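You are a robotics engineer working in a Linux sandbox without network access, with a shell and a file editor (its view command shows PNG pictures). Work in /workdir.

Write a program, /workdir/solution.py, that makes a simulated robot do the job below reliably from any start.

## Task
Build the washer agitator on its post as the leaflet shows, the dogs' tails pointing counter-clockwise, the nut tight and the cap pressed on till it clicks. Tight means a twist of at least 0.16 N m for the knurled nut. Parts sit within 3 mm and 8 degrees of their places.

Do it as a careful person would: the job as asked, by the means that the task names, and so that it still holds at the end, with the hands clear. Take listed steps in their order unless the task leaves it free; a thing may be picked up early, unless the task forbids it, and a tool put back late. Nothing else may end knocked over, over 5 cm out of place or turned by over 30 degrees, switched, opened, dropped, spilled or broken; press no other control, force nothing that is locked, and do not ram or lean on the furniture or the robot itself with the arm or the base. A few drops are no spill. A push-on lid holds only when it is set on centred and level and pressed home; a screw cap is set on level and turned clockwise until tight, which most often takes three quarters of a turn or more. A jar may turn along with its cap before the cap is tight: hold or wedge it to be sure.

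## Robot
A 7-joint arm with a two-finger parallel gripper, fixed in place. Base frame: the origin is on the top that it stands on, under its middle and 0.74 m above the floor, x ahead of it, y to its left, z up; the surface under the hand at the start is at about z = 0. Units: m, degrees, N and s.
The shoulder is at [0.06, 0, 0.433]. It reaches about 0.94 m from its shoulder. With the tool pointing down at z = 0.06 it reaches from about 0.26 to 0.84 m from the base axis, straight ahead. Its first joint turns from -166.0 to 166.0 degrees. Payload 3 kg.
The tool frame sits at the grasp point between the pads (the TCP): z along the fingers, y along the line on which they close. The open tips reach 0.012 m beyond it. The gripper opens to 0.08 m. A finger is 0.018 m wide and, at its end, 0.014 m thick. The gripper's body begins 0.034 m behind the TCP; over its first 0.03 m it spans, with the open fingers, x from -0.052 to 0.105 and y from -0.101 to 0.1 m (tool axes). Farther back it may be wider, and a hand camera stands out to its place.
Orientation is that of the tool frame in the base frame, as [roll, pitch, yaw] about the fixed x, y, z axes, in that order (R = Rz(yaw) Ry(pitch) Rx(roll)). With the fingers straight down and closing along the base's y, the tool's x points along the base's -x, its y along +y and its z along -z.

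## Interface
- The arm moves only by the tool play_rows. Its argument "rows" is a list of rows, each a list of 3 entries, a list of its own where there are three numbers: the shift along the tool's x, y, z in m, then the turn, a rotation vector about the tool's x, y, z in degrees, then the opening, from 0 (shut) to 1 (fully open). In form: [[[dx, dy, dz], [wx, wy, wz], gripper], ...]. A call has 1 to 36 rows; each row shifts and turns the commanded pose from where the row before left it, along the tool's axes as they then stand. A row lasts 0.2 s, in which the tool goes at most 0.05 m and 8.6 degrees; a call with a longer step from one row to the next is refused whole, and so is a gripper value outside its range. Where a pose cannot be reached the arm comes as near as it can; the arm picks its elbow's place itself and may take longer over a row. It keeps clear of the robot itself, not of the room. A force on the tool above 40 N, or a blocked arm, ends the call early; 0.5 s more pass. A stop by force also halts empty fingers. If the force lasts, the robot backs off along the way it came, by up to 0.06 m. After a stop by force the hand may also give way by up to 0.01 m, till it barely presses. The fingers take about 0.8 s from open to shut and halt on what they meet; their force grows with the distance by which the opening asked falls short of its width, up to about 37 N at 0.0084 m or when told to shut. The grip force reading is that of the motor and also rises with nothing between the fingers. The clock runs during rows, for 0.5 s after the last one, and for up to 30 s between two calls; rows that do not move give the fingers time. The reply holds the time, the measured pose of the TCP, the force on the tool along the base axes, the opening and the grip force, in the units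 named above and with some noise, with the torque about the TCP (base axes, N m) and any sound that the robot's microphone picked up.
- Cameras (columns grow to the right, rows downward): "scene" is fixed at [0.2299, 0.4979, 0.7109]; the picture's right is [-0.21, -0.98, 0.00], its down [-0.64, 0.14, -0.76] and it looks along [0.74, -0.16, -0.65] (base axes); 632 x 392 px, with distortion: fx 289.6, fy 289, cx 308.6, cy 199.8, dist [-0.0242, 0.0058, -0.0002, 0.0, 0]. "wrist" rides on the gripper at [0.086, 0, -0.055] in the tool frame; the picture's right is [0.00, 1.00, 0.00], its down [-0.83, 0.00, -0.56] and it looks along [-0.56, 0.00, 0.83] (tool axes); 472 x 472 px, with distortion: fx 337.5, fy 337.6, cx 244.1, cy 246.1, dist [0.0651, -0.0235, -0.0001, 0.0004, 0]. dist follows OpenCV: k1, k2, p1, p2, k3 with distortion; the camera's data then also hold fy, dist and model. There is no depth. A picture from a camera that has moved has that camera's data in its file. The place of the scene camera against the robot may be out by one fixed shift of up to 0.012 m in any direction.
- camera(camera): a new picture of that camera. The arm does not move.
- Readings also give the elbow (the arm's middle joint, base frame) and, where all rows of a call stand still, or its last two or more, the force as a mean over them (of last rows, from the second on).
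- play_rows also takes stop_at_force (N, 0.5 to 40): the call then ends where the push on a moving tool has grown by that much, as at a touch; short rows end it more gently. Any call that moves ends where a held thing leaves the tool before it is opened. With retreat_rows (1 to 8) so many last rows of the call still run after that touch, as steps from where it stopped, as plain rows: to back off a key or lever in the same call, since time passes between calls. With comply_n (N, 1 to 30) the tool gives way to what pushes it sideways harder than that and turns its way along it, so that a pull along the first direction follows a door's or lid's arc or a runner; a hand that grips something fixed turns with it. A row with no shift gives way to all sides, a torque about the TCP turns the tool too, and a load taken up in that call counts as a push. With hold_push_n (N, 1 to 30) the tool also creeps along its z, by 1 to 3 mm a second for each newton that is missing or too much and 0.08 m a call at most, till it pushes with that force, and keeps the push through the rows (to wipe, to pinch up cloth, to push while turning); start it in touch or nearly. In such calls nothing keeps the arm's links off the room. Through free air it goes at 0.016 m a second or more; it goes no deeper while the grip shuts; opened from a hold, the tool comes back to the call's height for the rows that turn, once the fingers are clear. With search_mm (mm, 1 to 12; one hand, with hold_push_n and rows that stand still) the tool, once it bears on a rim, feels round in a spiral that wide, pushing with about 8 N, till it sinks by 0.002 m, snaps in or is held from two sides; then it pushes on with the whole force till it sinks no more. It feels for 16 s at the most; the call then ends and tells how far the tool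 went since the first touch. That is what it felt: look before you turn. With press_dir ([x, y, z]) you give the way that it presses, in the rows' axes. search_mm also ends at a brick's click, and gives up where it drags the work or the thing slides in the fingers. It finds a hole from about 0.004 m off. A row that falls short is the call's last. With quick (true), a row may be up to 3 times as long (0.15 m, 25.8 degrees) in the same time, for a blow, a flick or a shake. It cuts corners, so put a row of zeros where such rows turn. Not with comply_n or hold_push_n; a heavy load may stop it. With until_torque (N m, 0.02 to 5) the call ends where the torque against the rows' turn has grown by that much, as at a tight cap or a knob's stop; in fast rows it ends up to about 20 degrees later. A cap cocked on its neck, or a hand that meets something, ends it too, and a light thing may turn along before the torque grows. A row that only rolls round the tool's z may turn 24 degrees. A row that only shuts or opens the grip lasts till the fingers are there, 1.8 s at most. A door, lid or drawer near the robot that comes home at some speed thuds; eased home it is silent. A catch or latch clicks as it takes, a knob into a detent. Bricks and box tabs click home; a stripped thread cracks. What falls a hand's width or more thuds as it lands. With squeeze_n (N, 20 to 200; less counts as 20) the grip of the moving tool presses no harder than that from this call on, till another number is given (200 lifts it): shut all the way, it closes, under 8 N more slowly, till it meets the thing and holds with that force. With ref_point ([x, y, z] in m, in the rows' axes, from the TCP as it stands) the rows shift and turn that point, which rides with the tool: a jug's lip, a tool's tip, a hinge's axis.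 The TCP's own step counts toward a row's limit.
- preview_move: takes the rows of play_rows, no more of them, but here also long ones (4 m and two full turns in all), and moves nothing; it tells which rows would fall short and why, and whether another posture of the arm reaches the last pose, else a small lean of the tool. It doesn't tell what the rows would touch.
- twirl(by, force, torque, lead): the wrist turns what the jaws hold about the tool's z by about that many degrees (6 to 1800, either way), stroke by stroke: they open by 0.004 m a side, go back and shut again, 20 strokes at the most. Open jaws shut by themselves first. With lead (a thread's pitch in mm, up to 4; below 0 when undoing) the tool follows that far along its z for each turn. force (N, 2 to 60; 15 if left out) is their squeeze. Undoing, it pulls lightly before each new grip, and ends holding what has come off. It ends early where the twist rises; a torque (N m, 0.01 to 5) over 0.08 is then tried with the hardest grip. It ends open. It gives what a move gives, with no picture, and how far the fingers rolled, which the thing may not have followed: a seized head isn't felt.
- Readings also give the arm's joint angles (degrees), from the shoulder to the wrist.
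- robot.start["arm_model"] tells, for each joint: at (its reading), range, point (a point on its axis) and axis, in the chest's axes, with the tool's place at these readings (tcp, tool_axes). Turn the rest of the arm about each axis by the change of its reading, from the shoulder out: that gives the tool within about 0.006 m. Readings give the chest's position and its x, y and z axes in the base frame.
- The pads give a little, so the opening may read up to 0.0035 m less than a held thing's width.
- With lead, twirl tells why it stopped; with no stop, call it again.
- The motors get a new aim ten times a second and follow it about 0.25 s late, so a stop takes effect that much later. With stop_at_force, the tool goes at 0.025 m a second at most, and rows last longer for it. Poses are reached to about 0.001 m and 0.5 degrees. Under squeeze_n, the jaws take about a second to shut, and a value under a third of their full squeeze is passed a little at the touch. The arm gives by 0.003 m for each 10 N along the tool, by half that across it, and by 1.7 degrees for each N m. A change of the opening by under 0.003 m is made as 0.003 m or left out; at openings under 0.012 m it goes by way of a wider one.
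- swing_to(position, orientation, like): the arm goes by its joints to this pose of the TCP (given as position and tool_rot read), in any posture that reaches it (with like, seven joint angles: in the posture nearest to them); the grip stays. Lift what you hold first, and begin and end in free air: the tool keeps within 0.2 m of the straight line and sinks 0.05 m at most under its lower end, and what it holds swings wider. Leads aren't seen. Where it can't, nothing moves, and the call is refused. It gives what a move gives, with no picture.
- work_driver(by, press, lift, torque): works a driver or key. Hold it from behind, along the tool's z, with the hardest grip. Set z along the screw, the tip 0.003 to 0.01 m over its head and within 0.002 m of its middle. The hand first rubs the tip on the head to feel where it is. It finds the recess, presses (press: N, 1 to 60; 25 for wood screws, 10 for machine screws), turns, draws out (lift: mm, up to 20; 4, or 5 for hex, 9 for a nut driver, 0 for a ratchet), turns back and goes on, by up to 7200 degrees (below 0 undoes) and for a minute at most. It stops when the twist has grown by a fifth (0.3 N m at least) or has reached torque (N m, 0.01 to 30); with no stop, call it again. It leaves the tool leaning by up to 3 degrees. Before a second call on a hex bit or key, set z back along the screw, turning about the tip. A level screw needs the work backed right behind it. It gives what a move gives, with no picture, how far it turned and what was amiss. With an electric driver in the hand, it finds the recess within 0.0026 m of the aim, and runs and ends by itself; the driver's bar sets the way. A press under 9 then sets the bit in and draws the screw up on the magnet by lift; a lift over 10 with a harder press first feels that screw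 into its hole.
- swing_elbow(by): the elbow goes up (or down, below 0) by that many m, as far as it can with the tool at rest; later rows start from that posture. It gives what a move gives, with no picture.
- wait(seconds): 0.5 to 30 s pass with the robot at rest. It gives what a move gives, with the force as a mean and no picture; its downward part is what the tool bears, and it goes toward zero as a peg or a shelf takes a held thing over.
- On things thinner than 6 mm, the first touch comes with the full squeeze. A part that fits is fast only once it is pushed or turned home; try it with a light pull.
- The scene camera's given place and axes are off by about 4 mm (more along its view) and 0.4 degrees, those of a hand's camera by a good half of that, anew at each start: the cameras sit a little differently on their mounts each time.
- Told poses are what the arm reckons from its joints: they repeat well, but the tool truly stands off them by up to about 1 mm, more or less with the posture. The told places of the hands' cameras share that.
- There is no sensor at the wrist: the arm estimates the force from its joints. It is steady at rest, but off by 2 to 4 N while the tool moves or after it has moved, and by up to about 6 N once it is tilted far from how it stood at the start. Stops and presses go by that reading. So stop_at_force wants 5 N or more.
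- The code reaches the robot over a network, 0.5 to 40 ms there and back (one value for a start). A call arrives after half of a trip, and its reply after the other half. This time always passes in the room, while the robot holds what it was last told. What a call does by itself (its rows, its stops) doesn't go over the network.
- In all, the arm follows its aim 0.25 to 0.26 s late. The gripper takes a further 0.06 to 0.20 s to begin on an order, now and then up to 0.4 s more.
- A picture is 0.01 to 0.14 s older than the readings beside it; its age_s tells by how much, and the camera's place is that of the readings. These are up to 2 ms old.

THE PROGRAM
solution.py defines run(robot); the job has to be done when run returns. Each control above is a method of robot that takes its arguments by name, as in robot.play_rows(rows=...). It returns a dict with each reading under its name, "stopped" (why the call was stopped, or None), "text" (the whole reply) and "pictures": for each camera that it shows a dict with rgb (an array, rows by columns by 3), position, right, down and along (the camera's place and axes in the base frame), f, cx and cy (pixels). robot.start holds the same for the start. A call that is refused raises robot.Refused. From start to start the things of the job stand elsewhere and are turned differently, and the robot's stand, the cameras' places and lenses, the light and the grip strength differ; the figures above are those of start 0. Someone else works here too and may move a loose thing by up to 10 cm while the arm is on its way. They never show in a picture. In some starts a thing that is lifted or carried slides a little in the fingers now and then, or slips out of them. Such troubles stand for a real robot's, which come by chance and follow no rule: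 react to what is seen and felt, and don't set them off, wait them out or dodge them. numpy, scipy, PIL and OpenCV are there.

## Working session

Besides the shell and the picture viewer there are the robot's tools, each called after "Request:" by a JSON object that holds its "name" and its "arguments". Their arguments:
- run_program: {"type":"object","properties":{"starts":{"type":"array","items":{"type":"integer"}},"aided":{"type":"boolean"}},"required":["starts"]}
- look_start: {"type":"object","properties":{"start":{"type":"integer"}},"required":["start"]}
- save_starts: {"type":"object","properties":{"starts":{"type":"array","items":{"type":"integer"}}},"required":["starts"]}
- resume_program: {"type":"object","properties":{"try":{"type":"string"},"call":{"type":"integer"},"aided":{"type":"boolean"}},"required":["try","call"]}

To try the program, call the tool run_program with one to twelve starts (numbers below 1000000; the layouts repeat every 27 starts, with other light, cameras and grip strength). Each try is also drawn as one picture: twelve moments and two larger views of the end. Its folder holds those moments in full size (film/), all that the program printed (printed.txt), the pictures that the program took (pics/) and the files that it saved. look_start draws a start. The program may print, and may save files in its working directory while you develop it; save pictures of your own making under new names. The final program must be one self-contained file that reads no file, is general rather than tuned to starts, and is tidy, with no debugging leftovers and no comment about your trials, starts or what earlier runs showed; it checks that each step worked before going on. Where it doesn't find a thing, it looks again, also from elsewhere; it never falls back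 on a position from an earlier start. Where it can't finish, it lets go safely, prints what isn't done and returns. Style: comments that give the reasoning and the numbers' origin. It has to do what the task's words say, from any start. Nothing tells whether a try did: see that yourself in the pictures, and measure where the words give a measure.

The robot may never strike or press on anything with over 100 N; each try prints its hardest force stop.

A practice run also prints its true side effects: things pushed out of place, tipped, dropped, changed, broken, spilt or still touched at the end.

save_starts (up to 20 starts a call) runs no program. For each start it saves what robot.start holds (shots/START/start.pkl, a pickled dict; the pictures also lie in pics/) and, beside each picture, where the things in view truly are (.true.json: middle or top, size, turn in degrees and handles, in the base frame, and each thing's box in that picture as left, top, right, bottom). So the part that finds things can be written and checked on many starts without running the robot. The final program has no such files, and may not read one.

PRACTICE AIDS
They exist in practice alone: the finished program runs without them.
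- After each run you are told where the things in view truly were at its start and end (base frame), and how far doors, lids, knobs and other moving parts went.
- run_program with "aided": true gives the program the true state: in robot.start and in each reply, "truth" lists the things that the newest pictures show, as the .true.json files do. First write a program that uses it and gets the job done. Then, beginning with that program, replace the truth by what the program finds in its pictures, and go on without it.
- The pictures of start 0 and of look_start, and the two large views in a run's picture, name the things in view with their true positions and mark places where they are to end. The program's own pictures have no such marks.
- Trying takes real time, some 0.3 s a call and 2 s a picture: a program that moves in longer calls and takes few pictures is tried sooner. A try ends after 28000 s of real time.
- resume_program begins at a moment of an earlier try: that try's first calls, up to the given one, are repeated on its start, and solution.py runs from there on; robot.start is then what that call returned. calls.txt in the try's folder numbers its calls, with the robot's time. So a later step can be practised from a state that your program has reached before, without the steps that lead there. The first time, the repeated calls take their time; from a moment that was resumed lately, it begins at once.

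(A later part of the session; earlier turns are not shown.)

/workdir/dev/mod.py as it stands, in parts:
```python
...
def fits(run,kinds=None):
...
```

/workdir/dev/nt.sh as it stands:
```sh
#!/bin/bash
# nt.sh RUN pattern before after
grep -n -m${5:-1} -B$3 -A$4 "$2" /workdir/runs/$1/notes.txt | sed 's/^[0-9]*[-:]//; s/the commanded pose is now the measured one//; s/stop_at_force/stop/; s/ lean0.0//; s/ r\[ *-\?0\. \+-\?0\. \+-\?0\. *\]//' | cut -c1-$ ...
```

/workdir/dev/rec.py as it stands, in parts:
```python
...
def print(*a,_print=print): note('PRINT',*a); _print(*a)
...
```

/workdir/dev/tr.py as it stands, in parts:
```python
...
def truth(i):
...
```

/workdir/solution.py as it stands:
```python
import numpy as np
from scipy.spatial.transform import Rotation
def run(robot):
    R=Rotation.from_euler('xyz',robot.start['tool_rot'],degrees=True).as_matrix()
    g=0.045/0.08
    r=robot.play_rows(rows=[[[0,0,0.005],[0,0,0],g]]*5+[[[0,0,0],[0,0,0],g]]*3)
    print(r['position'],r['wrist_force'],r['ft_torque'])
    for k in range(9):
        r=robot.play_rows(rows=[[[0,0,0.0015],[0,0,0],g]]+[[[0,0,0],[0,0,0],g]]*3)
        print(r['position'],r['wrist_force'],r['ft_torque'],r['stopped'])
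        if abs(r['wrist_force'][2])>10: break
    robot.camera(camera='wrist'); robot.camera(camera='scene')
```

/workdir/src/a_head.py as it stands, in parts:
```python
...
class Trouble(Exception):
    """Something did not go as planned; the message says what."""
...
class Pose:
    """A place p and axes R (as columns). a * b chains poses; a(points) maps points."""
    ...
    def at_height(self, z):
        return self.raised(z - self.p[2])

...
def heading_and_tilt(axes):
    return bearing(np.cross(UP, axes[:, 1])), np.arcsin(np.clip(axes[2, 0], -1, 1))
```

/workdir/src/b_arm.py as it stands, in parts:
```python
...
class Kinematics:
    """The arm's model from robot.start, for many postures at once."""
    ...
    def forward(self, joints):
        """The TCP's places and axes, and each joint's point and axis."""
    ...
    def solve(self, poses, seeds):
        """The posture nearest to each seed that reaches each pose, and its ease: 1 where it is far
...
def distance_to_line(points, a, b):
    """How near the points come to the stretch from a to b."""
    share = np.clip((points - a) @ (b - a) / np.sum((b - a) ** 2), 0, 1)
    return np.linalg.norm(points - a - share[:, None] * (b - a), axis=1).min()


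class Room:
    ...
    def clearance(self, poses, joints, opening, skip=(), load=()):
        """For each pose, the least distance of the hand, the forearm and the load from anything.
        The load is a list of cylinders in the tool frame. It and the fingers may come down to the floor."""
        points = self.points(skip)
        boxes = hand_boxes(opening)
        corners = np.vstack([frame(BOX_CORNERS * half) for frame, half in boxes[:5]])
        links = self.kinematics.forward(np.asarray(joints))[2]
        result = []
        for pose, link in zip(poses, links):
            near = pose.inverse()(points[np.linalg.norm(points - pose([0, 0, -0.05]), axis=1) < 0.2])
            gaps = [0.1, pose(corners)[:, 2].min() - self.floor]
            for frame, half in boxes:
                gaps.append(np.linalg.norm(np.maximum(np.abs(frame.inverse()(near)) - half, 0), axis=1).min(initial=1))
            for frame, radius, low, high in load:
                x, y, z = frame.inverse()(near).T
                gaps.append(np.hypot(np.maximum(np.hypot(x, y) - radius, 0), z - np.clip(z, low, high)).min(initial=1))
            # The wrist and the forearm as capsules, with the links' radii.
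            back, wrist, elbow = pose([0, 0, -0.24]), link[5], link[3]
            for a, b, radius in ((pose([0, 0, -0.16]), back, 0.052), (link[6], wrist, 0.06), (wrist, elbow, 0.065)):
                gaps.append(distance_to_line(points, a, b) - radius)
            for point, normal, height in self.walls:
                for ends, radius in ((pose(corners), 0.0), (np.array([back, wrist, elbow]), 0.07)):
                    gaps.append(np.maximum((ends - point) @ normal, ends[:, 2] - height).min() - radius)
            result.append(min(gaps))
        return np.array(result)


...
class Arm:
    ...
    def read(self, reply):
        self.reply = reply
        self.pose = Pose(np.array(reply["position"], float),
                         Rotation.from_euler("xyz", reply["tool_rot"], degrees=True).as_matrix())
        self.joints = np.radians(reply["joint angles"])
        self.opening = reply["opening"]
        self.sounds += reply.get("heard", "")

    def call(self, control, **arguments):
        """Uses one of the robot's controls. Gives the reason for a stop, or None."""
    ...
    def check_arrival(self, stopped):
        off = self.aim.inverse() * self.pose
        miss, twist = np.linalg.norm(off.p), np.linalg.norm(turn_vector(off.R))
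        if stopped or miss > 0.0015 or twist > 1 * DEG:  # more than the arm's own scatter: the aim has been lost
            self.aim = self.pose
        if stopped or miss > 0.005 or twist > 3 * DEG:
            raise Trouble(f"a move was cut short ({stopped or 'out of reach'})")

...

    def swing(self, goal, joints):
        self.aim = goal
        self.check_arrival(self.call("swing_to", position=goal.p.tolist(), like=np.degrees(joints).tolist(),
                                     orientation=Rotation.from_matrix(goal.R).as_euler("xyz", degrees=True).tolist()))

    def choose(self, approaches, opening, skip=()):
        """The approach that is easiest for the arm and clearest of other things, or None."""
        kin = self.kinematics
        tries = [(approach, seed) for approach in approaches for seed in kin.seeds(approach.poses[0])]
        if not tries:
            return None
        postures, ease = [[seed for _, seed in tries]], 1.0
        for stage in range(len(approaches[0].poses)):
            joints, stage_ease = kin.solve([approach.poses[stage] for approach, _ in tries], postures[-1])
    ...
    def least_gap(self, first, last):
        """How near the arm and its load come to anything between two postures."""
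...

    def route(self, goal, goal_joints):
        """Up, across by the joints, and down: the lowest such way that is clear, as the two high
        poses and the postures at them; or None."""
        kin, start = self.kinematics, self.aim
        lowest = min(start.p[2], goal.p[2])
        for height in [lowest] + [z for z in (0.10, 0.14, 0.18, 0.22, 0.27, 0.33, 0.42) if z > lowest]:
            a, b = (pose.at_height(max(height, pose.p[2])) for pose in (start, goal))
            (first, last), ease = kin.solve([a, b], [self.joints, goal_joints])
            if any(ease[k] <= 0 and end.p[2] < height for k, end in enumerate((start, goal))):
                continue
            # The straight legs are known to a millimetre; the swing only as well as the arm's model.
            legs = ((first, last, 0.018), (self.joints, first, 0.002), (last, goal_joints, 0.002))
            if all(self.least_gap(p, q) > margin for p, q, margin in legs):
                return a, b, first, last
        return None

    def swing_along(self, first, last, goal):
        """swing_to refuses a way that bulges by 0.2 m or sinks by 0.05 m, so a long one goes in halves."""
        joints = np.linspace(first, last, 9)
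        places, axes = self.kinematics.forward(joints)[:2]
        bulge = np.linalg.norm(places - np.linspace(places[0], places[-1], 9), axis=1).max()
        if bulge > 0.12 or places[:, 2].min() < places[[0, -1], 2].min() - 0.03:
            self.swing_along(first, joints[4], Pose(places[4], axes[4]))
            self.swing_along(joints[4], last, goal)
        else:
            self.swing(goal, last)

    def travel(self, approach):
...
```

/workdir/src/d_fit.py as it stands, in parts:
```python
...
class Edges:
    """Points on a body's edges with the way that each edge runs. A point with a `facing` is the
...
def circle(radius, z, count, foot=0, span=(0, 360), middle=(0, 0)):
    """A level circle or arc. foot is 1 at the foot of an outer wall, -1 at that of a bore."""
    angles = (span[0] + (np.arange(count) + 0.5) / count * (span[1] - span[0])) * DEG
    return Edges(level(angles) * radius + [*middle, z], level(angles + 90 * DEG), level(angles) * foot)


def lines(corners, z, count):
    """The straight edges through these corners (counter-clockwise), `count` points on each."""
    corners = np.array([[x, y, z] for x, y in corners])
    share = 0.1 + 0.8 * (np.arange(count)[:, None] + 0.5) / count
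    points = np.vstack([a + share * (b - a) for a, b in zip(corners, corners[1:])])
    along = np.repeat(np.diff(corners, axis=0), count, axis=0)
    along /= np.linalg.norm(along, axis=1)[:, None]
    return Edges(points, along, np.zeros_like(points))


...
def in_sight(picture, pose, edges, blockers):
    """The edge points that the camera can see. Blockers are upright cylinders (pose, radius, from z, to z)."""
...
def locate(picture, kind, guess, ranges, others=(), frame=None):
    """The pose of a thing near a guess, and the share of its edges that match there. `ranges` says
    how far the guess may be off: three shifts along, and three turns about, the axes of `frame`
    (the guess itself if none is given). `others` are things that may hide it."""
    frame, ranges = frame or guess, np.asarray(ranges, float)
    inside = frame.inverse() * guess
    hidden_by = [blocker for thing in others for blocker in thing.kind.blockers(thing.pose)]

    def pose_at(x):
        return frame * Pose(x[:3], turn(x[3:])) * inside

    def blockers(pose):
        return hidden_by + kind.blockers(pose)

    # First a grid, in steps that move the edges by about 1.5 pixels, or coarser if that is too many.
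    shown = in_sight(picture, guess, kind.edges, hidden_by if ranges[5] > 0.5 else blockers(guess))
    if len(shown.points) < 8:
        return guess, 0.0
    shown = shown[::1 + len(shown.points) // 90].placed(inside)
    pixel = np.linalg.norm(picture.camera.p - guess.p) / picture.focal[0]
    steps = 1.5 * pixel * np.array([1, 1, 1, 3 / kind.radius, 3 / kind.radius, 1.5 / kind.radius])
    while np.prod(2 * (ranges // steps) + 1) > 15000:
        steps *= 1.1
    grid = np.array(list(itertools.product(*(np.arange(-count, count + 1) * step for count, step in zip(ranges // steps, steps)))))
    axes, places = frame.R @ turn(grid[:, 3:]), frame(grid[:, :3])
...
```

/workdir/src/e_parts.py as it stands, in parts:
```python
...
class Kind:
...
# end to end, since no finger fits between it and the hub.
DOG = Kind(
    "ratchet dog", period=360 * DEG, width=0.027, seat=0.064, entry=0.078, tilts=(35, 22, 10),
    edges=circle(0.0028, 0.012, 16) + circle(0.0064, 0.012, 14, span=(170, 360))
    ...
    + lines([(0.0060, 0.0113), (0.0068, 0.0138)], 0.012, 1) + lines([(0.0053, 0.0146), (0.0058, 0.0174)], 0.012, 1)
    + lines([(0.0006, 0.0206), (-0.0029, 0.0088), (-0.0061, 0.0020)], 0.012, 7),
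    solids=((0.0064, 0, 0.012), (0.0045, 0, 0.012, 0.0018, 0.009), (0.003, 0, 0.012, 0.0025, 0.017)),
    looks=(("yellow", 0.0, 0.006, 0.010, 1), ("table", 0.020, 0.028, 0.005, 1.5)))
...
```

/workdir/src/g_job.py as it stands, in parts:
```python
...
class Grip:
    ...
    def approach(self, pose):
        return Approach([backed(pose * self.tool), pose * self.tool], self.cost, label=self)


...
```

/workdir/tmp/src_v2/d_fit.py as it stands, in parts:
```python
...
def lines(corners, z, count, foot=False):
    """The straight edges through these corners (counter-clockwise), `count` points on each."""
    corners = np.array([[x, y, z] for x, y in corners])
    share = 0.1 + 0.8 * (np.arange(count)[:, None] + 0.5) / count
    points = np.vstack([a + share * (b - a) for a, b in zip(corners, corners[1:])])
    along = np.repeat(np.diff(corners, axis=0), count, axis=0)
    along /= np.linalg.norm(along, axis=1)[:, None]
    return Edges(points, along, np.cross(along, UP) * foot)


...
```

View /workdir/runs/022_start3/film.png

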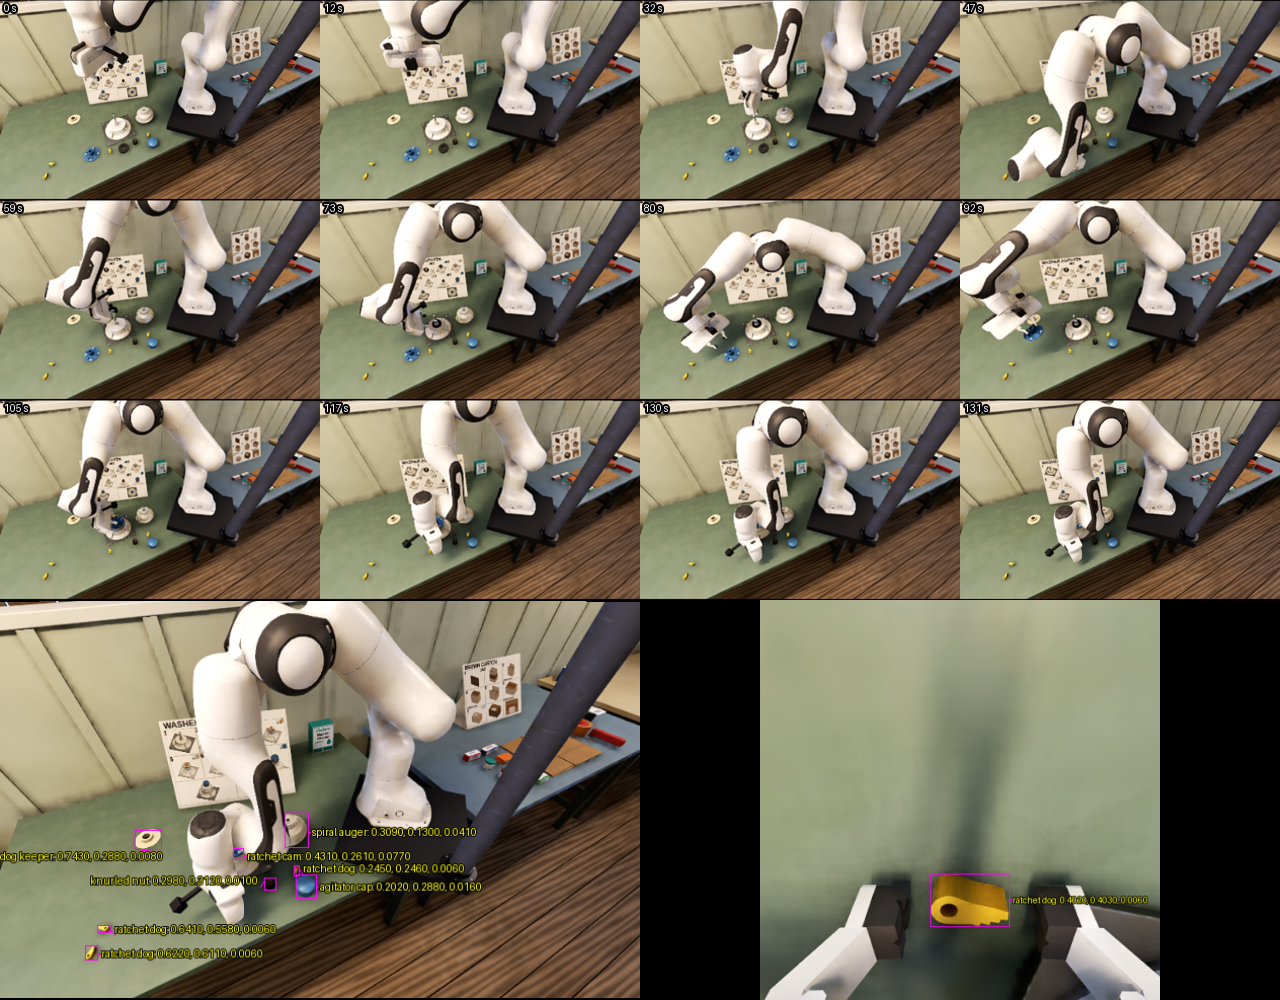

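```bash
cd /workdir; cat src/a_head.py src/b_arm.py > solution.py; python3 - <<'E' >> solution.py
import pickle
L=pickle.load(open('/workdir/runs/021_start7/log.pkl','rb'))
s=L[0][2]
print("START=",{'arm_model':s['arm_model'],'chest position':s['chest position']})
print("GOAL=",L[303][1])
print('''
def run(robot):
    kin=Kinematics(START)
    q=np.radians(robot.start['joint angles']); g=np.radians(GOAL['like'])
    def sw(j,like=True):
        p,R=kin.forward(j[None])[:2]
        kw=dict(position=p[0].tolist(),orientation=Rotation.from_matrix(R[0]).as_euler('xyz',degrees=True).tolist())
        if like: kw['like']=np.degrees(j).tolist()
        try:
            r=robot.swing_to(**kw); print('ok',r['t'],r['position'],r['joint angles'],r['stopped']); return True
        except robot.Refused as e: print('refused',np.degrees(j).round(),e); return False
    print(kin.forward(np.linspace(q,g,9))[0].round(3))
    done=0
    for n in range(8):
        for f in (0.5,0.25,0.125):
            t=min(1,done+f)
            if sw(q+(g-q)*t): done=t; break
        else:
            print('stuck'); sw(g,False); break
        if done>=1: break
''')
E
```

```text
(no output)
```

Request:
{"name": "resume_program", "arguments": {"try": "021_start7", "call": 302}}

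```text
start 7: the program ran to its end; ended at 423 s after 2 calls; force stops 0; side effects: agitator nut is still touched; picture: runs/023_start7/film.png
truly, at the start (base frame, m): bearing ring middle [0.377, 0.156, 0.005], turned 81.0 degrees; ratchet cam middle [0.617, 0.027, 0.017], turned 21.0 degrees; ratchet dog middle [0.625, -0.104, 0.006], turned -145.0 degrees; ratchet dog middle [0.439, 0.187, 0.006], turned -9.0 degrees; ratchet dog middle [0.883, -0.064, 0.006], turned 36.0 degrees; ratchet dog middle [0.698, 0.076, 0.006], turned -169.0 degrees; dog keeper middle [0.784, 0.084, 0.008], turned -151.0 degrees; spiral auger middle [0.473, -0.152, 0.041], turned 177.0 degrees; knurled nut middle [0.343, 0.069, 0.01], turned -137.0 degrees; agitator cap middle [0.259, -0.015, 0.016], turned -29.0 degrees; leaflet middle [0.552, -0.349, 0.133], turned 175.0 degrees
truly, at the end (base frame, m): spiral auger middle [0.495, -0.018, 0.091], turned -169.0 degrees; knurled nut middle [0.53, 0.082, 0.175], turned -110.0 degrees; agitator cap middle [0.259, -0.015, 0.016], turned -29.0 degrees; leaflet middle [0.552, -0.349, 0.133], turned 175.0 degrees
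[[0.342 0.07  0.255]
 [0.366 0.054 0.247]
 [0.392 0.044 0.239]
 [0.419 0.038 0.231]
 [0.445 0.037 0.223]
 [0.469 0.042 0.215]
 [0.491 0.051 0.206]
 [0.51  0.065 0.197]
 [0.524 0.082 0.186]]
ok 421.6 [0.4447, 0.0377, 0.2237] [-33.9, 15.9, 54.1, 143.1, 123.6, -23.2, -75.8] None
ok 423.2 [0.5243, 0.0815, 0.1856] [-14.3, 22.5, 36.1, 141.5, 82.8, -13.7, -47.8] None
```

```bash
cd /workdir; python3 - <<'E'
import pickle,re
L=pickle.load(open('/workdir/runs/021_start6/log.pkl','rb'))
s=open('solution.py').read()
s=re.sub(r'\nSTART=.*\n',lambda m:'\nSTART='+repr({'arm_model':L[0][2]['arm_model'],'chest position':L[0][2]['chest position']})+'\n',s)
s=re.sub(r'\nGOAL=.*\n',lambda m:'\nGOAL='+repr(L[232][1])+'\n',s)
open('solution.py','w').write(s)
E
sed -n 229,233p runs/021_start6/calls.txt; dev/nt.sh 021_start2 'left the tool' 8 22 1 220
```

```text
229 313.8 s play_rows
230 313.8 s camera
231 315.4 s play_rows
232 318.3 s swing_to
233 318.3 s camera
 L78 #233 keeper m0.92 p[408.7 385.6 0.5] yaw-0.0 d[-0.3 0.0 0.0]
  #234 play_ 6  t323.3 p[431.3 398.8 46.3] F[2.3, -1.2, -1.2] o53.6 g0.2  
  #235 play_ 10 {'stop': 8} t325.9 p[410.4 386.6 20.5] F[3.2, -1.6, -0.1] o53.6 g0.1  
 L79 #236 keeper m0.93 p[408.5 385.8 0.5] yaw-0.0 d[-0.2 0.2 0.0]
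  #237 play_ 1  t327.6 p[410.5 386.6 20.6] F[3.2, -1.6, -0.1] o34.4 g29.7  
  #238 play_ 8  t329.8 p[434.4 399.9 60.8] F[2.3, 0.7, 1.2] o34.4 g29.9  
 L80 #239 keeper m0.97 p[432.5 400.0 41.1] yaw-0.0 lean0.4 d[-0.4 -0.6 0.9] r[-0.   0.4 -0. ]
set_on
  #240 play_ 8  t332.0 p[434.1 400.3 180.6] F[3.9, -0.9, 0.8] o17.8 g0.1  heard: thud | stopped in row 8: the held thing left the tool; 
TROUBLE in set_on: a move was cut short (stopped in row 8: the held thing left the tool; )
PRINT dog keeper: a move was cut short (stopped in row 8: the held thing left the tool; )
recover dog keeper
put_down 
  #241 play_ 4  t333.5 p[433.7 400.1 219.7] F[3.7, -0.2, 0.5] o0.0 g23.3  
  #242 swing 0  t335.9 p[569.4 44.2 220.2] F[2.9, -1.4, -1.5] o0.0 g23.3 [11, 36, -1, 100, -14, 87, -14] 
  #243 play_ 11  t338.7 p[569.6 43.6 59.5] F[2.4, -0.7, 0.6] o0.0 g23.7  
TROUBLE in put_down: the dog keeper has slipped out of the fingers
TROUBLE in recover: the dog keeper has slipped out of the fingers
PRINT dog keeper: the dog keeper has slipped out of the fingers
recover dog keeper
  #245 play_ 1  t339.7 p[569.6 43.6 59.5] F[2.5, -0.6, 0.6] o10.1 g0.0  
  #246 play_ 8  t342.6 p[612.0 67.9 110.0] F[2.8, -0.1, 0.0] o10.1 g0.1  
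  #247 play_ 1  t344.3 p[611.9 67.9 109.9] F[2.9, -0.2, 0.0] o80.0 g0.1  
  #248 play_ 1  t345.1 p[611.9 67.9 109.9] F[2.9, -0.2, 0.0] o80.0 g0.0  
survey_again dog keeper
  #249 swing 0  t347.7 p[488.1 233.4 399.8] F[1.4, -1.2, 2.2] o80.0 g0.2 [27, -8, 2, 133, 0, 55, 0] 
  #250 swing 0  t350.9 p[488.0 233.7 399.9] F[-0.3, -1.8, 2.0] o80.0 g0.0 [24, -8, 5, 133, 1, 55, 105] 
  #252 swing 0  t353.1 p[488.2 233.3 399.7] F[-0.6, -0.7, 2.2] o80.0 g0.0 [27, -8, 2, 133, 0, 55, 44] 
  #254 swing 0  t355.3 p[487.8 233.6 399.6] F[-0.2, -1.7, 2.3] o80.0 g0.1 [30, -8, -1, 133, 0, 55, -15] 
  #256 swing 0  t357.4 p[488.0 233.4 399.9] F[1.3, -1.1, 0.9] o80.0 g0.1 [33, -8, -4, 133, -1, 55, -75] 
  #258 swing 0  t359.6 p[488.0 233.5 399.4] F[1.1, -2.9, 3.1] o80.0 g0.0 [31, -8, -2, 133, 0, 55, -135] 
```

Request:
{"name": "resume_program", "arguments": {"try": "021_start6", "call": 231}}

```text
start 6: the program ran to its end; ended at 321 s after 2 calls; force stops 0; side effects: agitator dog is still touched; picture: runs/024_start6/film.png
truly, at the start (base frame, m): bearing ring middle [0.735, -0.353, 0.005], turned -93.0 degrees; ratchet cam middle [0.601, -0.288, 0.017], turned 42.0 degrees; ratchet dog middle [0.619, -0.601, 0.006], turned -66.0 degrees; ratchet dog middle [0.581, -0.398, 0.006], turned -160.0 degrees; ratchet dog middle [0.522, -0.233, 0.006], turned -139.0 degrees; ratchet dog middle [0.492, -0.459, 0.006], turned -82.0 degrees; dog keeper middle [0.63, -0.466, 0.008], turned 54.0 degrees; spiral auger middle [0.295, -0.238, 0.041], turned 37.0 degrees; knurled nut middle [0.437, -0.123, 0.01], turned 105.0 degrees; agitator cap middle [0.369, -0.083, 0.016], turned 15.0 degrees
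truly, at the end (base frame, m): ratchet cam middle [0.438, -0.326, 0.077], turned 135.0 degrees; ratchet dog middle [0.641, -0.296, 0.089], turned 89.0 degrees; ratchet dog middle [0.423, -0.351, 0.07], turned -136.0 degrees; ratchet dog middle [0.464, -0.34, 0.07], turned -46.0 degrees; ratchet dog middle [0.453, -0.3, 0.07], turned 45.0 degrees; dog keeper middle [0.63, -0.466, 0.008], turned 54.0 degrees; spiral auger middle [0.295, -0.238, 0.041], turned 37.0 degrees; knurled nut middle [0.437, -0.123, 0.01], turned 105.0 degrees; agitator cap middle [0.369, -0.083, 0.016], turned 15.0 degrees; leaflet middle [0.287, -0.58, 0.133], turned 129.0 degrees
[[ 0.609 -0.582  0.101]
 [ 0.606 -0.575  0.097]
 [ 0.602 -0.558  0.091]
 [ 0.598 -0.532  0.084]
 [ 0.598 -0.497  0.078]
 [ 0.602 -0.453  0.074]
 [ 0.61  -0.404  0.076]
 [ 0.623 -0.349  0.084]
 [ 0.64  -0.294  0.1  ]]
ok 318.0 [0.5983, -0.4965, 0.0782] [-44.1, 61.9, 3.3, 75.6, -16.3, 41.2, -35.4] None
ok 320.6 [0.6406, -0.2937, 0.1004] [-33.8, 57.8, -0.4, 78.7, 31.2, 68.2, 38.2] None
```

```bash
cd /workdir/dev; cat tr.py; cat > t11.py <<'E'
from mod import *
rows=[]
for i in range(27):
    try: T=truth(i)
    except Exception as e: print(i,e); continue
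    for t in (T if isinstance(T,list) else T.values()):
        if 'leaf' in t['name']: continue
        c=t['centre']; rows.append((round(float(np.hypot(c[0]-0.06,c[1])),3),i,t['name'],c))
rows.sort()
for r in rows[:8]+rows[-14:]: print(r)
E
python3 t11.py; cd ..; grep -n "  parts" runs/021_start2/notes.txt | cut -c1-200 | head -5; dev/nt.sh 021_start2 'install cap' 0 8 1 200
```

```text
from cv0 import *
def truth(i):
    T={}
    import os
    for j in (i%27,i%27+27):
        if not os.path.exists(f'../shots/{j}'): continue
        for c in ('scene','wrist'):
            for t in json.load(open(f'../shots/{j}/pics/000_{c}.true.json'))['things']:
                n=t['name'].split()[-1]
                if not any(k==n and np.hypot(*(np.array(v[:2])-t['centre'][:2]))<0.005 for k,v in T.get('l',[])): T.setdefault('l',[]).append((n,np.array(t['centre']+[t['yaw']])))
    return T['l']
11:  parts ring[702 196]  dog[215 258]  dog[515 -6] eper[408 385]  dog[312 202]  nut[578 453] uger[624 304] cap[822 374]  cam[380 114]  dog[429 11]
17:  parts ring[701 193]  dog[216 260]  dog[512 -7] eper[410 386]  dog[312 205]  nut[581 452] uger[625 302]  cam[379 116] cap[823 371]  dog[426 11]
150:  parts  dog[216 260] eper[410 386]  dog[512 -7]  nut[581 453]  dog[429 -40] uger[625 302] cap[822 371]
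319:  parts eper[434 398]  nut[580 452] uger[624 302] cap[822 371]
446:  parts cap[822 371]
install cap
inspect cap
  #346 swing 0  t625.5 p[786.3 389.2 180.8] F[0.7, -1.4, 1.1] o80.0 g0.0 [33, 65, -1, 58, -41, 48, -92] 
 L113 #347 cap m1.00 p[821.8 372.6 0.5] yaw-0.0 d[-0.3 -0.3 0.0]
relocate cap 
TROUBLE in relocate: there is no way to grip the cap
PRINT cap: there is no way to grip the cap
recover cap
  #348 play_ 8  t628.0 p[751.9 409.0 239.6] F[1.7, -1.2, 1.8] o80.0 g0.1  Traceback (most recent call last):
  File "/workdir/dev/t11.py", line 7, in <module>
    if 'leaf' in t['name']: continue
                 ~^^^^^^^^
TypeError: tuple indices must be integers or slices, not str
```

```bash
cd /workdir/dev; cat > t11.py <<'E'
from mod import *
rows=[]
for i in range(27):
    for n,c in truth(i):
        if 'leaf' in n: continue
        rows.append((round(float(np.hypot(c[0]-0.06,c[1])),3),i,n,c))
rows.sort(key=lambda r:r[0])
for r in rows[:10]+rows[-16:]: print(r)
E
python3 t11.py; python3 - <<'E'
import pickle
L=pickle.load(open('/workdir/runs/021_start2/log.pkl','rb'))
print([(t['name'],t['centre']) for t in L[0][2]['truth']], L[0][2]['chest position'])
E
```

```text
(0.145, 12, 'auger', array([  0.205,   0.011,   0.041, -16.   ]))
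(0.15, 13, 'cap', array([ 0.173,  0.098,  0.016, 67.   ]))
(0.2, 7, 'cap', array([  0.259,  -0.015,   0.016, -29.   ]))
(0.201, 10, 'nut', array([ 0.259,  0.026,  0.01 , 57.   ]))
(0.204, 16, 'auger', array([  0.259,   0.045,   0.041, 177.   ]))
(0.212, 18, 'cap', array([ 0.264,  0.059,  0.016, 28.   ]))
(0.213, 15, 'auger', array([   0.26 ,    0.074,    0.041, -112.   ]))
(0.214, 24, 'auger', array([ 0.268, -0.05 ,  0.041, -8.   ]))
(0.228, 21, 'auger', array([ 0.283, -0.046,  0.041, 72.   ]))
(0.23, 25, 'nut', array([  0.27 ,   0.095,   0.01 , -43.   ]))
(0.805, 19, 'dog', array([  0.852,   0.146,   0.006, -20.   ]))
(0.806, 3, 'dog', array([  0.641,   0.558,   0.006, -72.   ]))
(0.807, 25, 'keeper', array([ 0.86 ,  0.107,  0.008, 91.   ]))
(0.807, 26, 'dog', array([ 0.829,  0.244,  0.006, 77.   ]))
(0.808, 9, 'dog', array([ 0.848,  0.18 ,  0.006, -9.   ]))
(0.815, 4, 'cam', array([  0.874,   0.034,   0.017, -94.   ]))
(0.821, 6, 'dog', array([  0.619,  -0.601,   0.006, -66.   ]))
(0.821, 8, 'cam', array([  0.345,   0.77 ,   0.017, -80.   ]))
(0.821, 23, 'cam', array([  0.485,   0.703,   0.017, 135.   ]))
(0.825, 7, 'dog', array([ 0.883, -0.064,  0.006, 36.   ]))
(0.83, 3, 'dog', array([   0.622,    0.611,    0.006, -157.   ]))
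(0.833, 20, 'dog', array([  0.87 ,   0.194,   0.006, 134.   ]))
(0.834, 9, 'dog', array([ 0.892, -0.056,  0.006, 51.   ]))
(0.835, 1, 'dog', array([  0.887,   0.116,   0.006, 137.   ]))
(0.839, 24, 'keeper', array([0.883, 0.162, 0.008, 4.   ]))
(0.848, 2, 'cap', array([  0.822,   0.373,   0.016, 143.   ]))
[('bearing ring', [0.703, 0.193, 0.005]), ('ratchet cam', [0.379, 0.115, 0.017]), ('ratchet dog', [0.312, 0.204, 0.006]), ('ratchet dog', [0.219, 0.26, 0.006]), ('ratchet dog', [0.514, -0.007, 0.006]), ('ratchet dog', [0.431, 0.012, 0.006]), ('dog keeper', [0.409, 0.385, 0.008]), ('spiral auger', [0.639, 0.306, 0.041]), ('knurled nut', [0.581, 0.454, 0.01]), ('agitator cap', [0.822, 0.373, 0.016])] [-0.0, -0.0001, 0.433]
```

```bash
cd /workdir/dev; cat sh.py; cat > t12.py <<'E'
from mod import *
for run in ('021_start4','021_start5','021_start6','021_start7','021_start2'):
    for f in fits(run,['ratchet dog']):
        if f['who']=='measure' and f['frame'] is not None and f['pose'].p[2]>0.06:
            h,t=heading_and_tilt(f['picture'].tool.R)
            if f['match']<0.7 or f['ranges'][0]>0.005: print(run,f['i'],f['k'],f"m{f['match']:.2f} tilt{t/DEG:.0f} z{f['pose'].p[2]*1000:.0f} rng{f['ranges'][0]}",((f['pose'].p-f['guess'].p)@f['frame'].R*1000).round(1))
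E
python3 t12.py; python3 sh.py 021_start7 50 51 53 55
```

```text
import sys,glob,pickle,cv2
from cv0 import mont
d=sys.argv[1] if '/' in sys.argv[1] else sorted(glob.glob(f'/workdir/runs/{sys.argv[1]}*'))[-1]; S=pickle.load(open(d+'/shots.pkl','rb'))
ks=[]
for a in sys.argv[2:]:
    ks+=list(range(int(a.split('-')[0]),int(a.split('-')[1])+1)) if '-' in a else [int(a)]
ims=[cv2.imdecode(S[k],1)[:,:,::-1] for k in ks if k<len(S)]
if len(ims)>8: ims=[cv2.resize(i,(300,300),interpolation=cv2.INTER_AREA) for i in ims]
mont(ims,min(len(ims),4 if len(ims)<=8 else 5),'/workdir/tmp/m.png')
021_start4 45 122 m0.48 tilt19 z64 rng0.004 [ 0.  -1.  -0.1]
021_start4 57 149 m0.00 tilt8 z63 rng0.004 [0. 0. 0.]
021_start4 58 149 m0.00 tilt8 z63 rng0.012 [0. 0. 0.]
021_start4 70 186 m0.62 tilt8 z91 rng0.004 [-0. -0. -0.]
021_start4 74 192 m0.61 tilt9 z65 rng0.004 [-0.1 -0.   0.1]
021_start5 41 121 m0.57 tilt8 z90 rng0.004 [-0.1 -1.6 -0.3]
021_start5 43 124 m0.35 tilt7 z83 rng0.004 [-0.3 -0.7  0.1]
021_start5 44 124 m0.47 tilt7 z77 rng0.012 [ 4.3 -1.1 -5.5]
021_start5 73 218 m0.64 tilt19 z90 rng0.004 [-0. -0.  0.]
021_start6 46 141 m0.68 tilt19 z80 rng0.004 [ 4.7 -0.6 -2.5]
021_start7 53 145 m0.65 tilt20 z80 rng0.004 [ 4.7 -0.5 -2.8]
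021_start2 49 149 m0.58 tilt19 z63 rng0.004 [ 0.  -0.1 -0. ]
021_start2 72 219 m0.67 tilt8 z83 rng0.004 [ 0.  -0.1  0. ]
021_start2 74 222 m0.00 tilt9 z64 rng0.004 [0. 0. 0.]
021_start2 75 222 m0.00 tilt9 z64 rng0.012 [0. 0. 0.]
```

View /workdir/tmp/m.png

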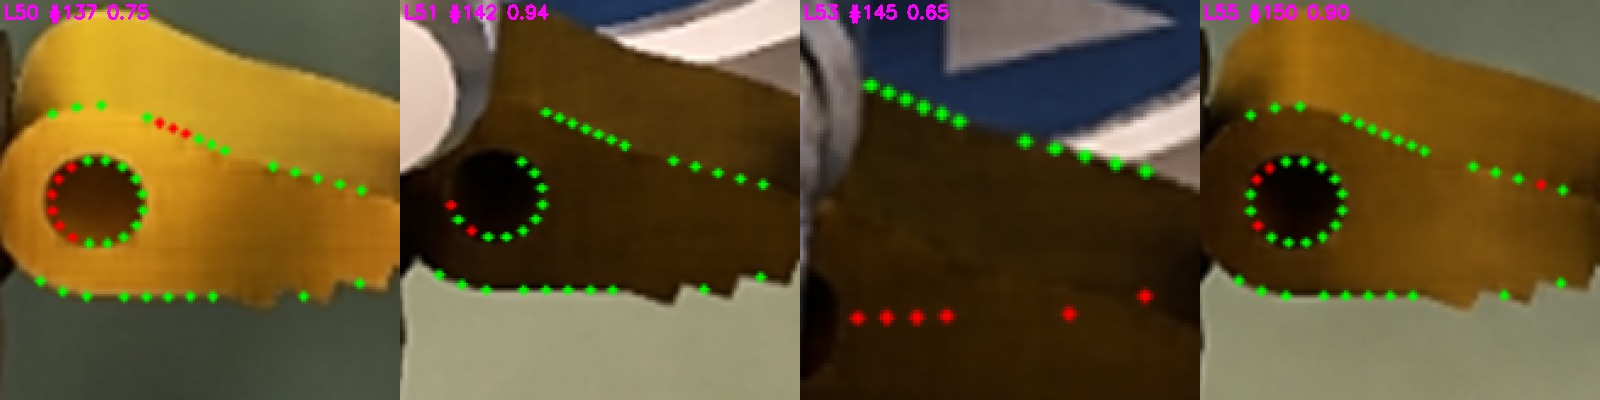

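```bash
cd /workdir; rm -rf tmp/src_v3; cp -r src tmp/src_v3; python3 - <<'E'
import re
def sub(f,a,b,n=1):
    s=open(f).read(); assert s.count(a)>=1,(f,a); assert n!=1 or s.count(a)==1,(f,a,s.count(a)); open(f,'w').write(s.replace(a,b))
B='src/b_arm.py'
sub(B,'''        links = self.kinematics.forward(np.asarray(joints))[2]
        result = []
        for pose, link in zip(poses, links):''','''        result = []
        for pose, link, axis in zip(poses, *self.kinematics.forward(np.asarray(joints))[2:]):''')
sub(B,'''            # The wrist and the forearm as capsules, with the links' radii.
            back, wrist, elbow = pose([0, 0, -0.24]), link[5], link[3]
            for a, b, radius in ((pose([0, 0, -0.16]), back, 0.052), (link[6], wrist, 0.06), (wrist, elbow, 0.065)):
                gaps.append(distance_to_line(points, a, b) - radius)
            for point, normal, height in self.walls:
                for ends, radius in ((pose(corners), 0.0), (np.array([back, wrist, elbow]), 0.07)):''',
'''            # The wrist and the forearm as capsules, with the links' radii. The forearm holds the wrist from one side.
            back, wrist, elbow, fork = pose([0, 0, -0.24]), link[5], link[3], link[5] + 0.08 * axis[5]
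            for a, b, radius in ((pose([0, 0, -0.16]), back, 0.052), (link[6], wrist, 0.06), (wrist, elbow, 0.065),
                                 (fork, fork - 0.15 * axis[4], 0.052)):
                gaps += [distance_to_line(points, a, b) - radius, min(a[2], b[2]) - radius - self.floor]
            for point, normal, height in self.walls:
                for ends, radius in ((pose(corners), 0.0), (np.array([back, wrist, elbow, fork]), 0.07)):''')
s=open(B).read()
i=s.index('    def swing(self'); j=s.index('    def choose(')
s=s[:i]+'''    def swing(self, goal, joints, halvings=3):
        """Goes by the joints. swing_to refuses some long ways; their halves it takes."""
        way = np.linspace(self.joints, joints, 9)
        places, axes = self.kinematics.forward(way)[:2]
        try:
            stopped = self.call("swing_to", position=goal.p.tolist(), like=np.degrees(joints).tolist(),
                                orientation=Rotation.from_matrix(goal.R).as_euler("xyz", degrees=True).tolist())
        except Trouble:
            if not halvings:
                raise
            self.swing(Pose(places[4], axes[4]), way[4], halvings - 1)
            self.swing(goal, joints, halvings - 1)
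        else:
            self.aim = goal
            self.check_arrival(stopped)

'''+s[j:]
i=s.index('    def route(self')
s=s[:i]+'''    def route(self, goal, goal_joints):
        """Up, across and down: the lowest such way that is clear, as a list of (pose, posture); or None."""
        start = self.aim
        lowest = min(start.p[2], goal.p[2])
        for height in [lowest] + [z for z in (0.10, 0.14, 0.18, 0.22, 0.27, 0.33, 0.42) if z > lowest]:
            a, b = (pose.at_height(max(height, pose.p[2])) for pose in (start, goal))
            (first, last), ease = self.kinematics.solve([a, b], [self.joints, goal_joints])
            rises, sinks = start.p[2] < height, goal.p[2] < height
            if (rises and ease[0] <= 0) or (sinks and ease[1] <= 0):
                continue
            # The short legs begin or end near the work; the long one is known only as well as the arm's model.
            legs = ((first, last, 0.018), (self.joints, first, 0.002), (last, goal_joints, 0.002))
            if all(self.least_gap(p, q) > margin for p, q, margin in legs):
                return [(a, first)] * int(rises) + [(b, last)] + [(goal, goal_joints)] * int(sinks)
        return None

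    def travel(self, approach):
        """Goes to the first pose of a planned approach; by way of the hub if there is no direct way."""
        goal = (approach.poses[0], approach.joints)
        direct = self.route(*goal)
        for stop in [goal] if direct or self.hub is None else [self.hub, goal]:
            way = direct or self.route(*stop)
            if way is None:
                raise Trouble("there is no clear way for the arm")
            for pose, joints in way:
                self.swing(pose, joints)
'''
open(B,'w').write(s)

D='src/d_fit.py'
sub(D,'''def lines(corners, z, count):''','''def lines(corners, z, count, foot=0):''')
sub(D,'''    return Edges(points, along, np.zeros_like(points))
''','''    return Edges(points, along, np.cross(along, UP) * foot)
''')
sub(D,'''    hidden_by = [blocker for thing in others for blocker in thing.kind.blockers(thing.pose)]
''','''    # The others are made 1.5 mm fatter, since their places are known no better from a new side.
    hidden_by = [(axes, radius + 0.0015 * (high - low > 0.02), low, high)
                 for thing in others for axes, radius, low, high in thing.kind.blockers(thing.pose)]
''')
sub(D,'''    shown = in_sight(picture, guess, kind.edges, hidden_by if ranges[5] > 0.5 else blockers(guess))
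''','''    if ranges[5] > 0.5:  # with the turn unknown, it is also unknown which edges the thing itself hides
        shown = in_sight(picture, guess, kind.edges[~kind.edges.facing.any(axis=1)], hidden_by)
    else:
        shown = in_sight(picture, guess, kind.edges, blockers(guess))
''')
P='src/e_parts.py'
sub(P,'''    + lines([(0.0006, 0.0206), (-0.0029, 0.0088), (-0.0061, 0.0020)], 0.012, 7),
''','''    + lines(DOG_BACK, 0.012, 7) + lines(DOG_BACK, 0, 7, foot=1) + circle(0.0064, 0, 10, foot=1, span=(170, 360))
    + lines([(0.0064, 0), (0.0064, 0.0085)], 0, 5, foot=1),
''')
sub(P,'''DOG = Kind(''','''DOG_BACK = [(0.0006, 0.0206), (-0.0029, 0.0088), (-0.0061, 0.0020)]
DOG = Kind(''')
sub(P,'tilts=(35, 22, 10)','tilts=(45, 35, 22, 10)')
E
cd dev; cat > t13.py <<'E'
from mod import *
import collections
S=collections.defaultdict(list)
for run in ('019_start0','019_start1','021_start4','021_start5','021_start6','021_start7','021_start2'):
    try: FF=fits(run,['ratchet dog'])
    except Exception as e: print(run,e); continue
    for f in FF:
        rg=list(f['ranges'])
        if f['who']=='measure' and f['frame'] is not None and f['pose'].p[2]>0.06 and rg[2]>0.001: rg[1]=0.0005; rg[5]=4*DEG
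        pose,m=locate(f['picture'],f['kind'],f['guess'],rg,f['others'],f['frame'])
        d=(pose.p-f['pose'].p)*1000
        S[f['who']+str(rg[2])].append((m,f['match']))
        if np.linalg.norm(d)>1 or m<0.6: print(run,f['i'],f['who'],f"m{f['match']:.2f}->{m:.2f} z{f['pose'].p[2]*1000:.0f} rng{rg[0]}",d.round(1),'vs guess',((pose.p-f['guess'].p)*1000).round(1))
for k,v in S.items(): print(k,len(v),np.percentile(v,[0,10,50],axis=0).T.round(2).tolist())
E
python3 t13.py
```

```text
019_start0 31 measure_held m0.76->0.86 z80 rng0.004 [ 1.1  0.8 -0.5] vs guess [ 0.5  0.9 -0.7]
019_start0 33 measure_held m0.46->0.44 z65 rng0.004 [-0. -0.  0.] vs guess [-0.  -0.1 -0. ]
019_start0 39 measure_held m0.89->0.90 z51 rng0.004 [ 1.  -0.6 -0.8] vs guess [ 0.5 -1.  -1.1]
019_start0 40 measure_held m0.83->0.95 z89 rng0.004 [ 1.1 -0.3 -0.5] vs guess [ 1.  -0.3 -0.5]
019_start0 42 measure_held m0.65->0.81 z80 rng0.004 [ 1.  -0.5 -0.8] vs guess [ 1.  -0.5 -0.7]
019_start0 62 measure_held m1.00->1.00 z89 rng0.004 [-0.7  0.1 -0.7] vs guess [-0.8 -0.  -0.8]
019_start1 31 measure_held m1.00->0.88 z90 rng0.004 [ 1.1  0.1 -0.2] vs guess [ 1.  -0.4 -0.4]
019_start1 33 measure_held m1.00->1.00 z80 rng0.004 [ 1.2 -0.3 -0.6] vs guess [ 1.2 -0.3 -0.6]
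019_start1 41 measure_held m0.75->0.85 z52 rng0.004 [0.6 0.9 0.9] vs guess [-0.3  1.8  0.9]
019_start1 73 measure_held m0.97->0.99 z52 rng0.004 [ 1.9  0.8 -1.7] vs guess [ 2.3 -0.2 -2. ]
021_start4 30 measure m0.75->0.76 z90 rng0.004 [ 1.  -0.  -0.6] vs guess [ 0.8  0.  -1.2]
021_start4 32 measure m0.85->0.69 z81 rng0.004 [ 1.1  0.  -0.5] vs guess [ 1.1  0.  -0.5]
021_start4 45 measure m0.48->0.54 z64 rng0.004 [ 1.   0.4 -0.3] vs guess [ 0.   0.3 -0.3]
021_start4 46 measure m0.25->0.42 z58 rng0.012 [0.1 7.9 2.9] vs guess [-0.1 -5.2 -3.1]
021_start4 52 measure m0.88->0.93 z51 rng0.004 [ 0.5  1.3 -1. ] vs guess [ 0.3  1.2 -1.2]
021_start4 57 measure m0.00->0.00 z63 rng0.004 [0. 0. 0.] vs guess [0. 0. 0.]
021_start4 58 measure m0.00->0.00 z63 rng0.012 [0. 0. 0.] vs guess [0. 0. 0.]
021_start4 65 measure m0.90->0.96 z40 rng0.004 [-0.1  1.  -0.9] vs guess [-0.1  0.8 -1.3]
021_start5 41 measure m0.57->0.66 z90 rng0.004 [ 1.6  1.  -0.1] vs guess [ 0.   1.1 -0.3]
021_start5 43 measure m0.35->0.40 z83 rng0.004 [0.7 0.5 0.1] vs guess [0.  0.8 0.2]
021_start5 44 measure m0.47->0.62 z77 rng0.012 [0.8 8.6 2.2] vs guess [-0.1  4.2 -3.3]
021_start5 46 measure m0.49->0.35 z39 rng0.004 [-0.  0.  0.] vs guess [-1.5 -0.4  0. ]
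021_start5 47 measure m0.65->0.48 z48 rng0.012 [ 6.1 -7.2 -7.3] vs guess [ 5.2 -9.4  1. ]
021_start5 54 measure m0.82->0.81 z81 rng0.004 [-0.1 -1.1 -1.2] vs guess [-0.1 -1.1 -1.7]
021_start5 73 measure m0.64->0.51 z90 rng0.004 [-0.2 -0.  -0.2] vs guess [-0.2 -0.  -0.2]
021_start5 77 measure m0.84->0.74 z71 rng0.004 [-1.1  0.  -0.9] vs guess [-1.   0.  -0.7]
021_start5 78 measure m0.72->0.66 z81 rng0.004 [-1.2 -0.  -1.1] vs guess [-1.2 -0.  -1.1]
021_start5 81 set_on m0.45->0.44 z63 rng0.003 [-0.5  0.5 -0.2] vs guess [-1.5 -0.1  0.4]
021_start6 43 measure m0.95->0.94 z48 rng0.004 [ 0.1 -0.9 -0.9] vs guess [-0.9  0.1 -2.1]
021_start6 44 measure m0.99->0.99 z91 rng0.004 [ 0.5  0.6 -0.7] vs guess [ 0.6  0.5 -0.9]
021_start6 48 measure m0.93->0.97 z44 rng0.004 [ 1.5 -0.2 -1.4] vs guess [ 5.9 -0.7  1.4]
021_start6 74 measure m0.86->0.92 z39 rng0.004 [ 0.7  0.3 -0.8] vs guess [ 0.6  0.4 -1.7]
021_start7 35 set_on m0.62->0.75 z65 rng0.003 [0.8 0.2 0.8] vs guess [ 1.6 -1.3  1.1]
021_start7 53 measure m0.65->0.81 z80 rng0.004 [0.8 5.5 2.2] vs guess [ 0.1  0.8 -0.6]
021_start7 55 measure m0.90->0.93 z43 rng0.004 [ 0.7  0.9 -1.1] vs guess [3.4 4.7 1.8]
021_start7 74 measure m1.00->1.00 z52 rng0.004 [ 1.  -0.7 -1. ] vs guess [ 1.2 -0.1 -1. ]
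021_start2 39 check_place m0.01->0.01 z0 rng0.004 [-0.1 -0.  -0. ] vs guess [-0.  -0.2  0. ]
021_start2 41 measure m0.41->0.42 z0 rng0.007 [-0.1 -0.   0. ] vs guess [0.7 6.2 0. ]
021_start2 45 measure m1.00->1.00 z91 rng0.004 [ 0.6 -0.5 -0.7] vs guess [ 0.6 -0.6 -0.7]
021_start2 47 measure m0.95->1.00 z82 rng0.004 [ 0.7 -0.6 -0.6] vs guess [ 0.7 -0.7 -0.6]
021_start2 49 measure m0.58->0.00 z63 rng0.004 [-0.4  0.4 -1.3] vs guess [-0.3  0.4 -1.4]
021_start2 69 measure m0.92->0.89 z52 rng0.004 [ 0.5 -1.  -0.5] vs guess [ 1.1 -0.4 -1. ]
021_start2 74 measure m0.00->0.00 z64 rng0.004 [0. 0. 0.] vs guess [0. 0. 0.]
021_start2 75 measure m0.00->0.00 z64 rng0.012 [0. 0. 0.] vs guess [0. 0. 0.]
inspect1e-05 10 [[0.74, 0.85, 0.91], [0.87, 0.9, 0.97]]
check_place1e-05 76 [[0.01, 0.89, 0.99], [0.01, 0.95, 1.0]]
measure_held0.004 36 [[0.44, 0.77, 0.89], [0.46, 0.7, 0.92]]
set_on0.004 28 [[0.44, 0.75, 0.97], [0.44, 0.69, 1.0]]
measure1e-05 46 [[0.42, 0.8, 0.97], [0.41, 0.85, 1.0]]
measure0.004 102 [[0.0, 0.69, 0.89], [0.0, 0.65, 0.87]]
measure0.012 5 [[0.0, 0.0, 0.42], [0.0, 0.0, 0.25]]
```

```bash
cd /workdir/dev; cat > t14.py <<'E'
from mod import *
import copy
FF=[f for run in ('021_start4','021_start5','021_start6','021_start7','021_start2') for f in fits(run,['ratchet dog']) if f['who']=='check_place' and f['match']>0.8]
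def edges(h=0.012,foot=0.0,grow=0.0,use_foot=True):
    back=[(x-grow,y) for x,y in DOG_BACK]
    e=circle(0.0028,h,16)+circle(0.0064,h,14,span=(170,360))+lines([(0.0064,0),(0.0064,0.0085)],h,5)+lines([(0.0042,0.0206),(0.0006,0.0206)],h,2)+lines([(0.0060,0.0113),(0.0068,0.0138)],h,1)+lines([(0.0053,0.0146),(0.0058,0.0174)],h,1)+lines(DOG_BACK,h,7)
    if use_foot: e=e+lines(back,foot,7,foot=1)+circle(0.0064+grow,foot,10,foot=1,span=(170,360))+lines([(0.0064+grow,0),(0.0064+grow,0.0085)],foot,5,foot=1)
    return e
for kw in (dict(use_foot=False),dict(),dict(grow=-0.0002),dict(grow=-0.0004),dict(foot=0.0005),dict(foot=0.001)):
    k=copy.copy(DOG); k.edges=edges(**kw); Z=[]
    for f in FF:
        dist=np.linalg.norm(f['picture'].camera.p-f['pose'].p)
        if dist>0.13: continue
        pose,m=locate(f['picture'],k,f['pose'],(0.004,0.004,0.004,TINY,TINY,5*DEG),f['others'])
        Z.append((pose.p[2]-f['pose'].p[2],m,heading_and_tilt(f['picture'].tool.R)[1]/DEG))
    Z=np.array(Z); print(kw,len(Z),'dz',(Z[:,0].mean()*1000).round(2),(Z[:,0].std()*1000).round(2),'m',Z[:,1].mean().round(3), [ (Z[(Z[:,2]>a)&(Z[:,2]<b),0].mean()*1000).round(2) for a,b in ((-5,15),(15,28),(28,60))])
E
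python3 t14.py
```

```text
{'use_foot': False} 26 dz -0.05 0.49 m 0.981 [np.float64(0.07), np.float64(-0.01), np.float64(-0.14)]
{} 26 dz -0.13 0.53 m 0.979 [np.float64(0.1), np.float64(-0.06), np.float64(-0.28)]
{'grow': -0.0002} 26 dz 0.2 0.57 m 0.982 [np.float64(0.43), np.float64(0.27), np.float64(0.04)]
{'grow': -0.0004} 26 dz 0.12 0.52 m 0.92 [np.float64(0.2), np.float64(0.23), np.float64(0.03)]
{'foot': 0.0005} 26 dz 0.15 0.57 m 0.958 [np.float64(0.33), np.float64(0.34), np.float64(-0.03)]
{'foot': 0.001} 26 dz 0.11 0.54 m 0.878 [np.float64(0.11), np.float64(0.1), np.float64(0.11)]
```

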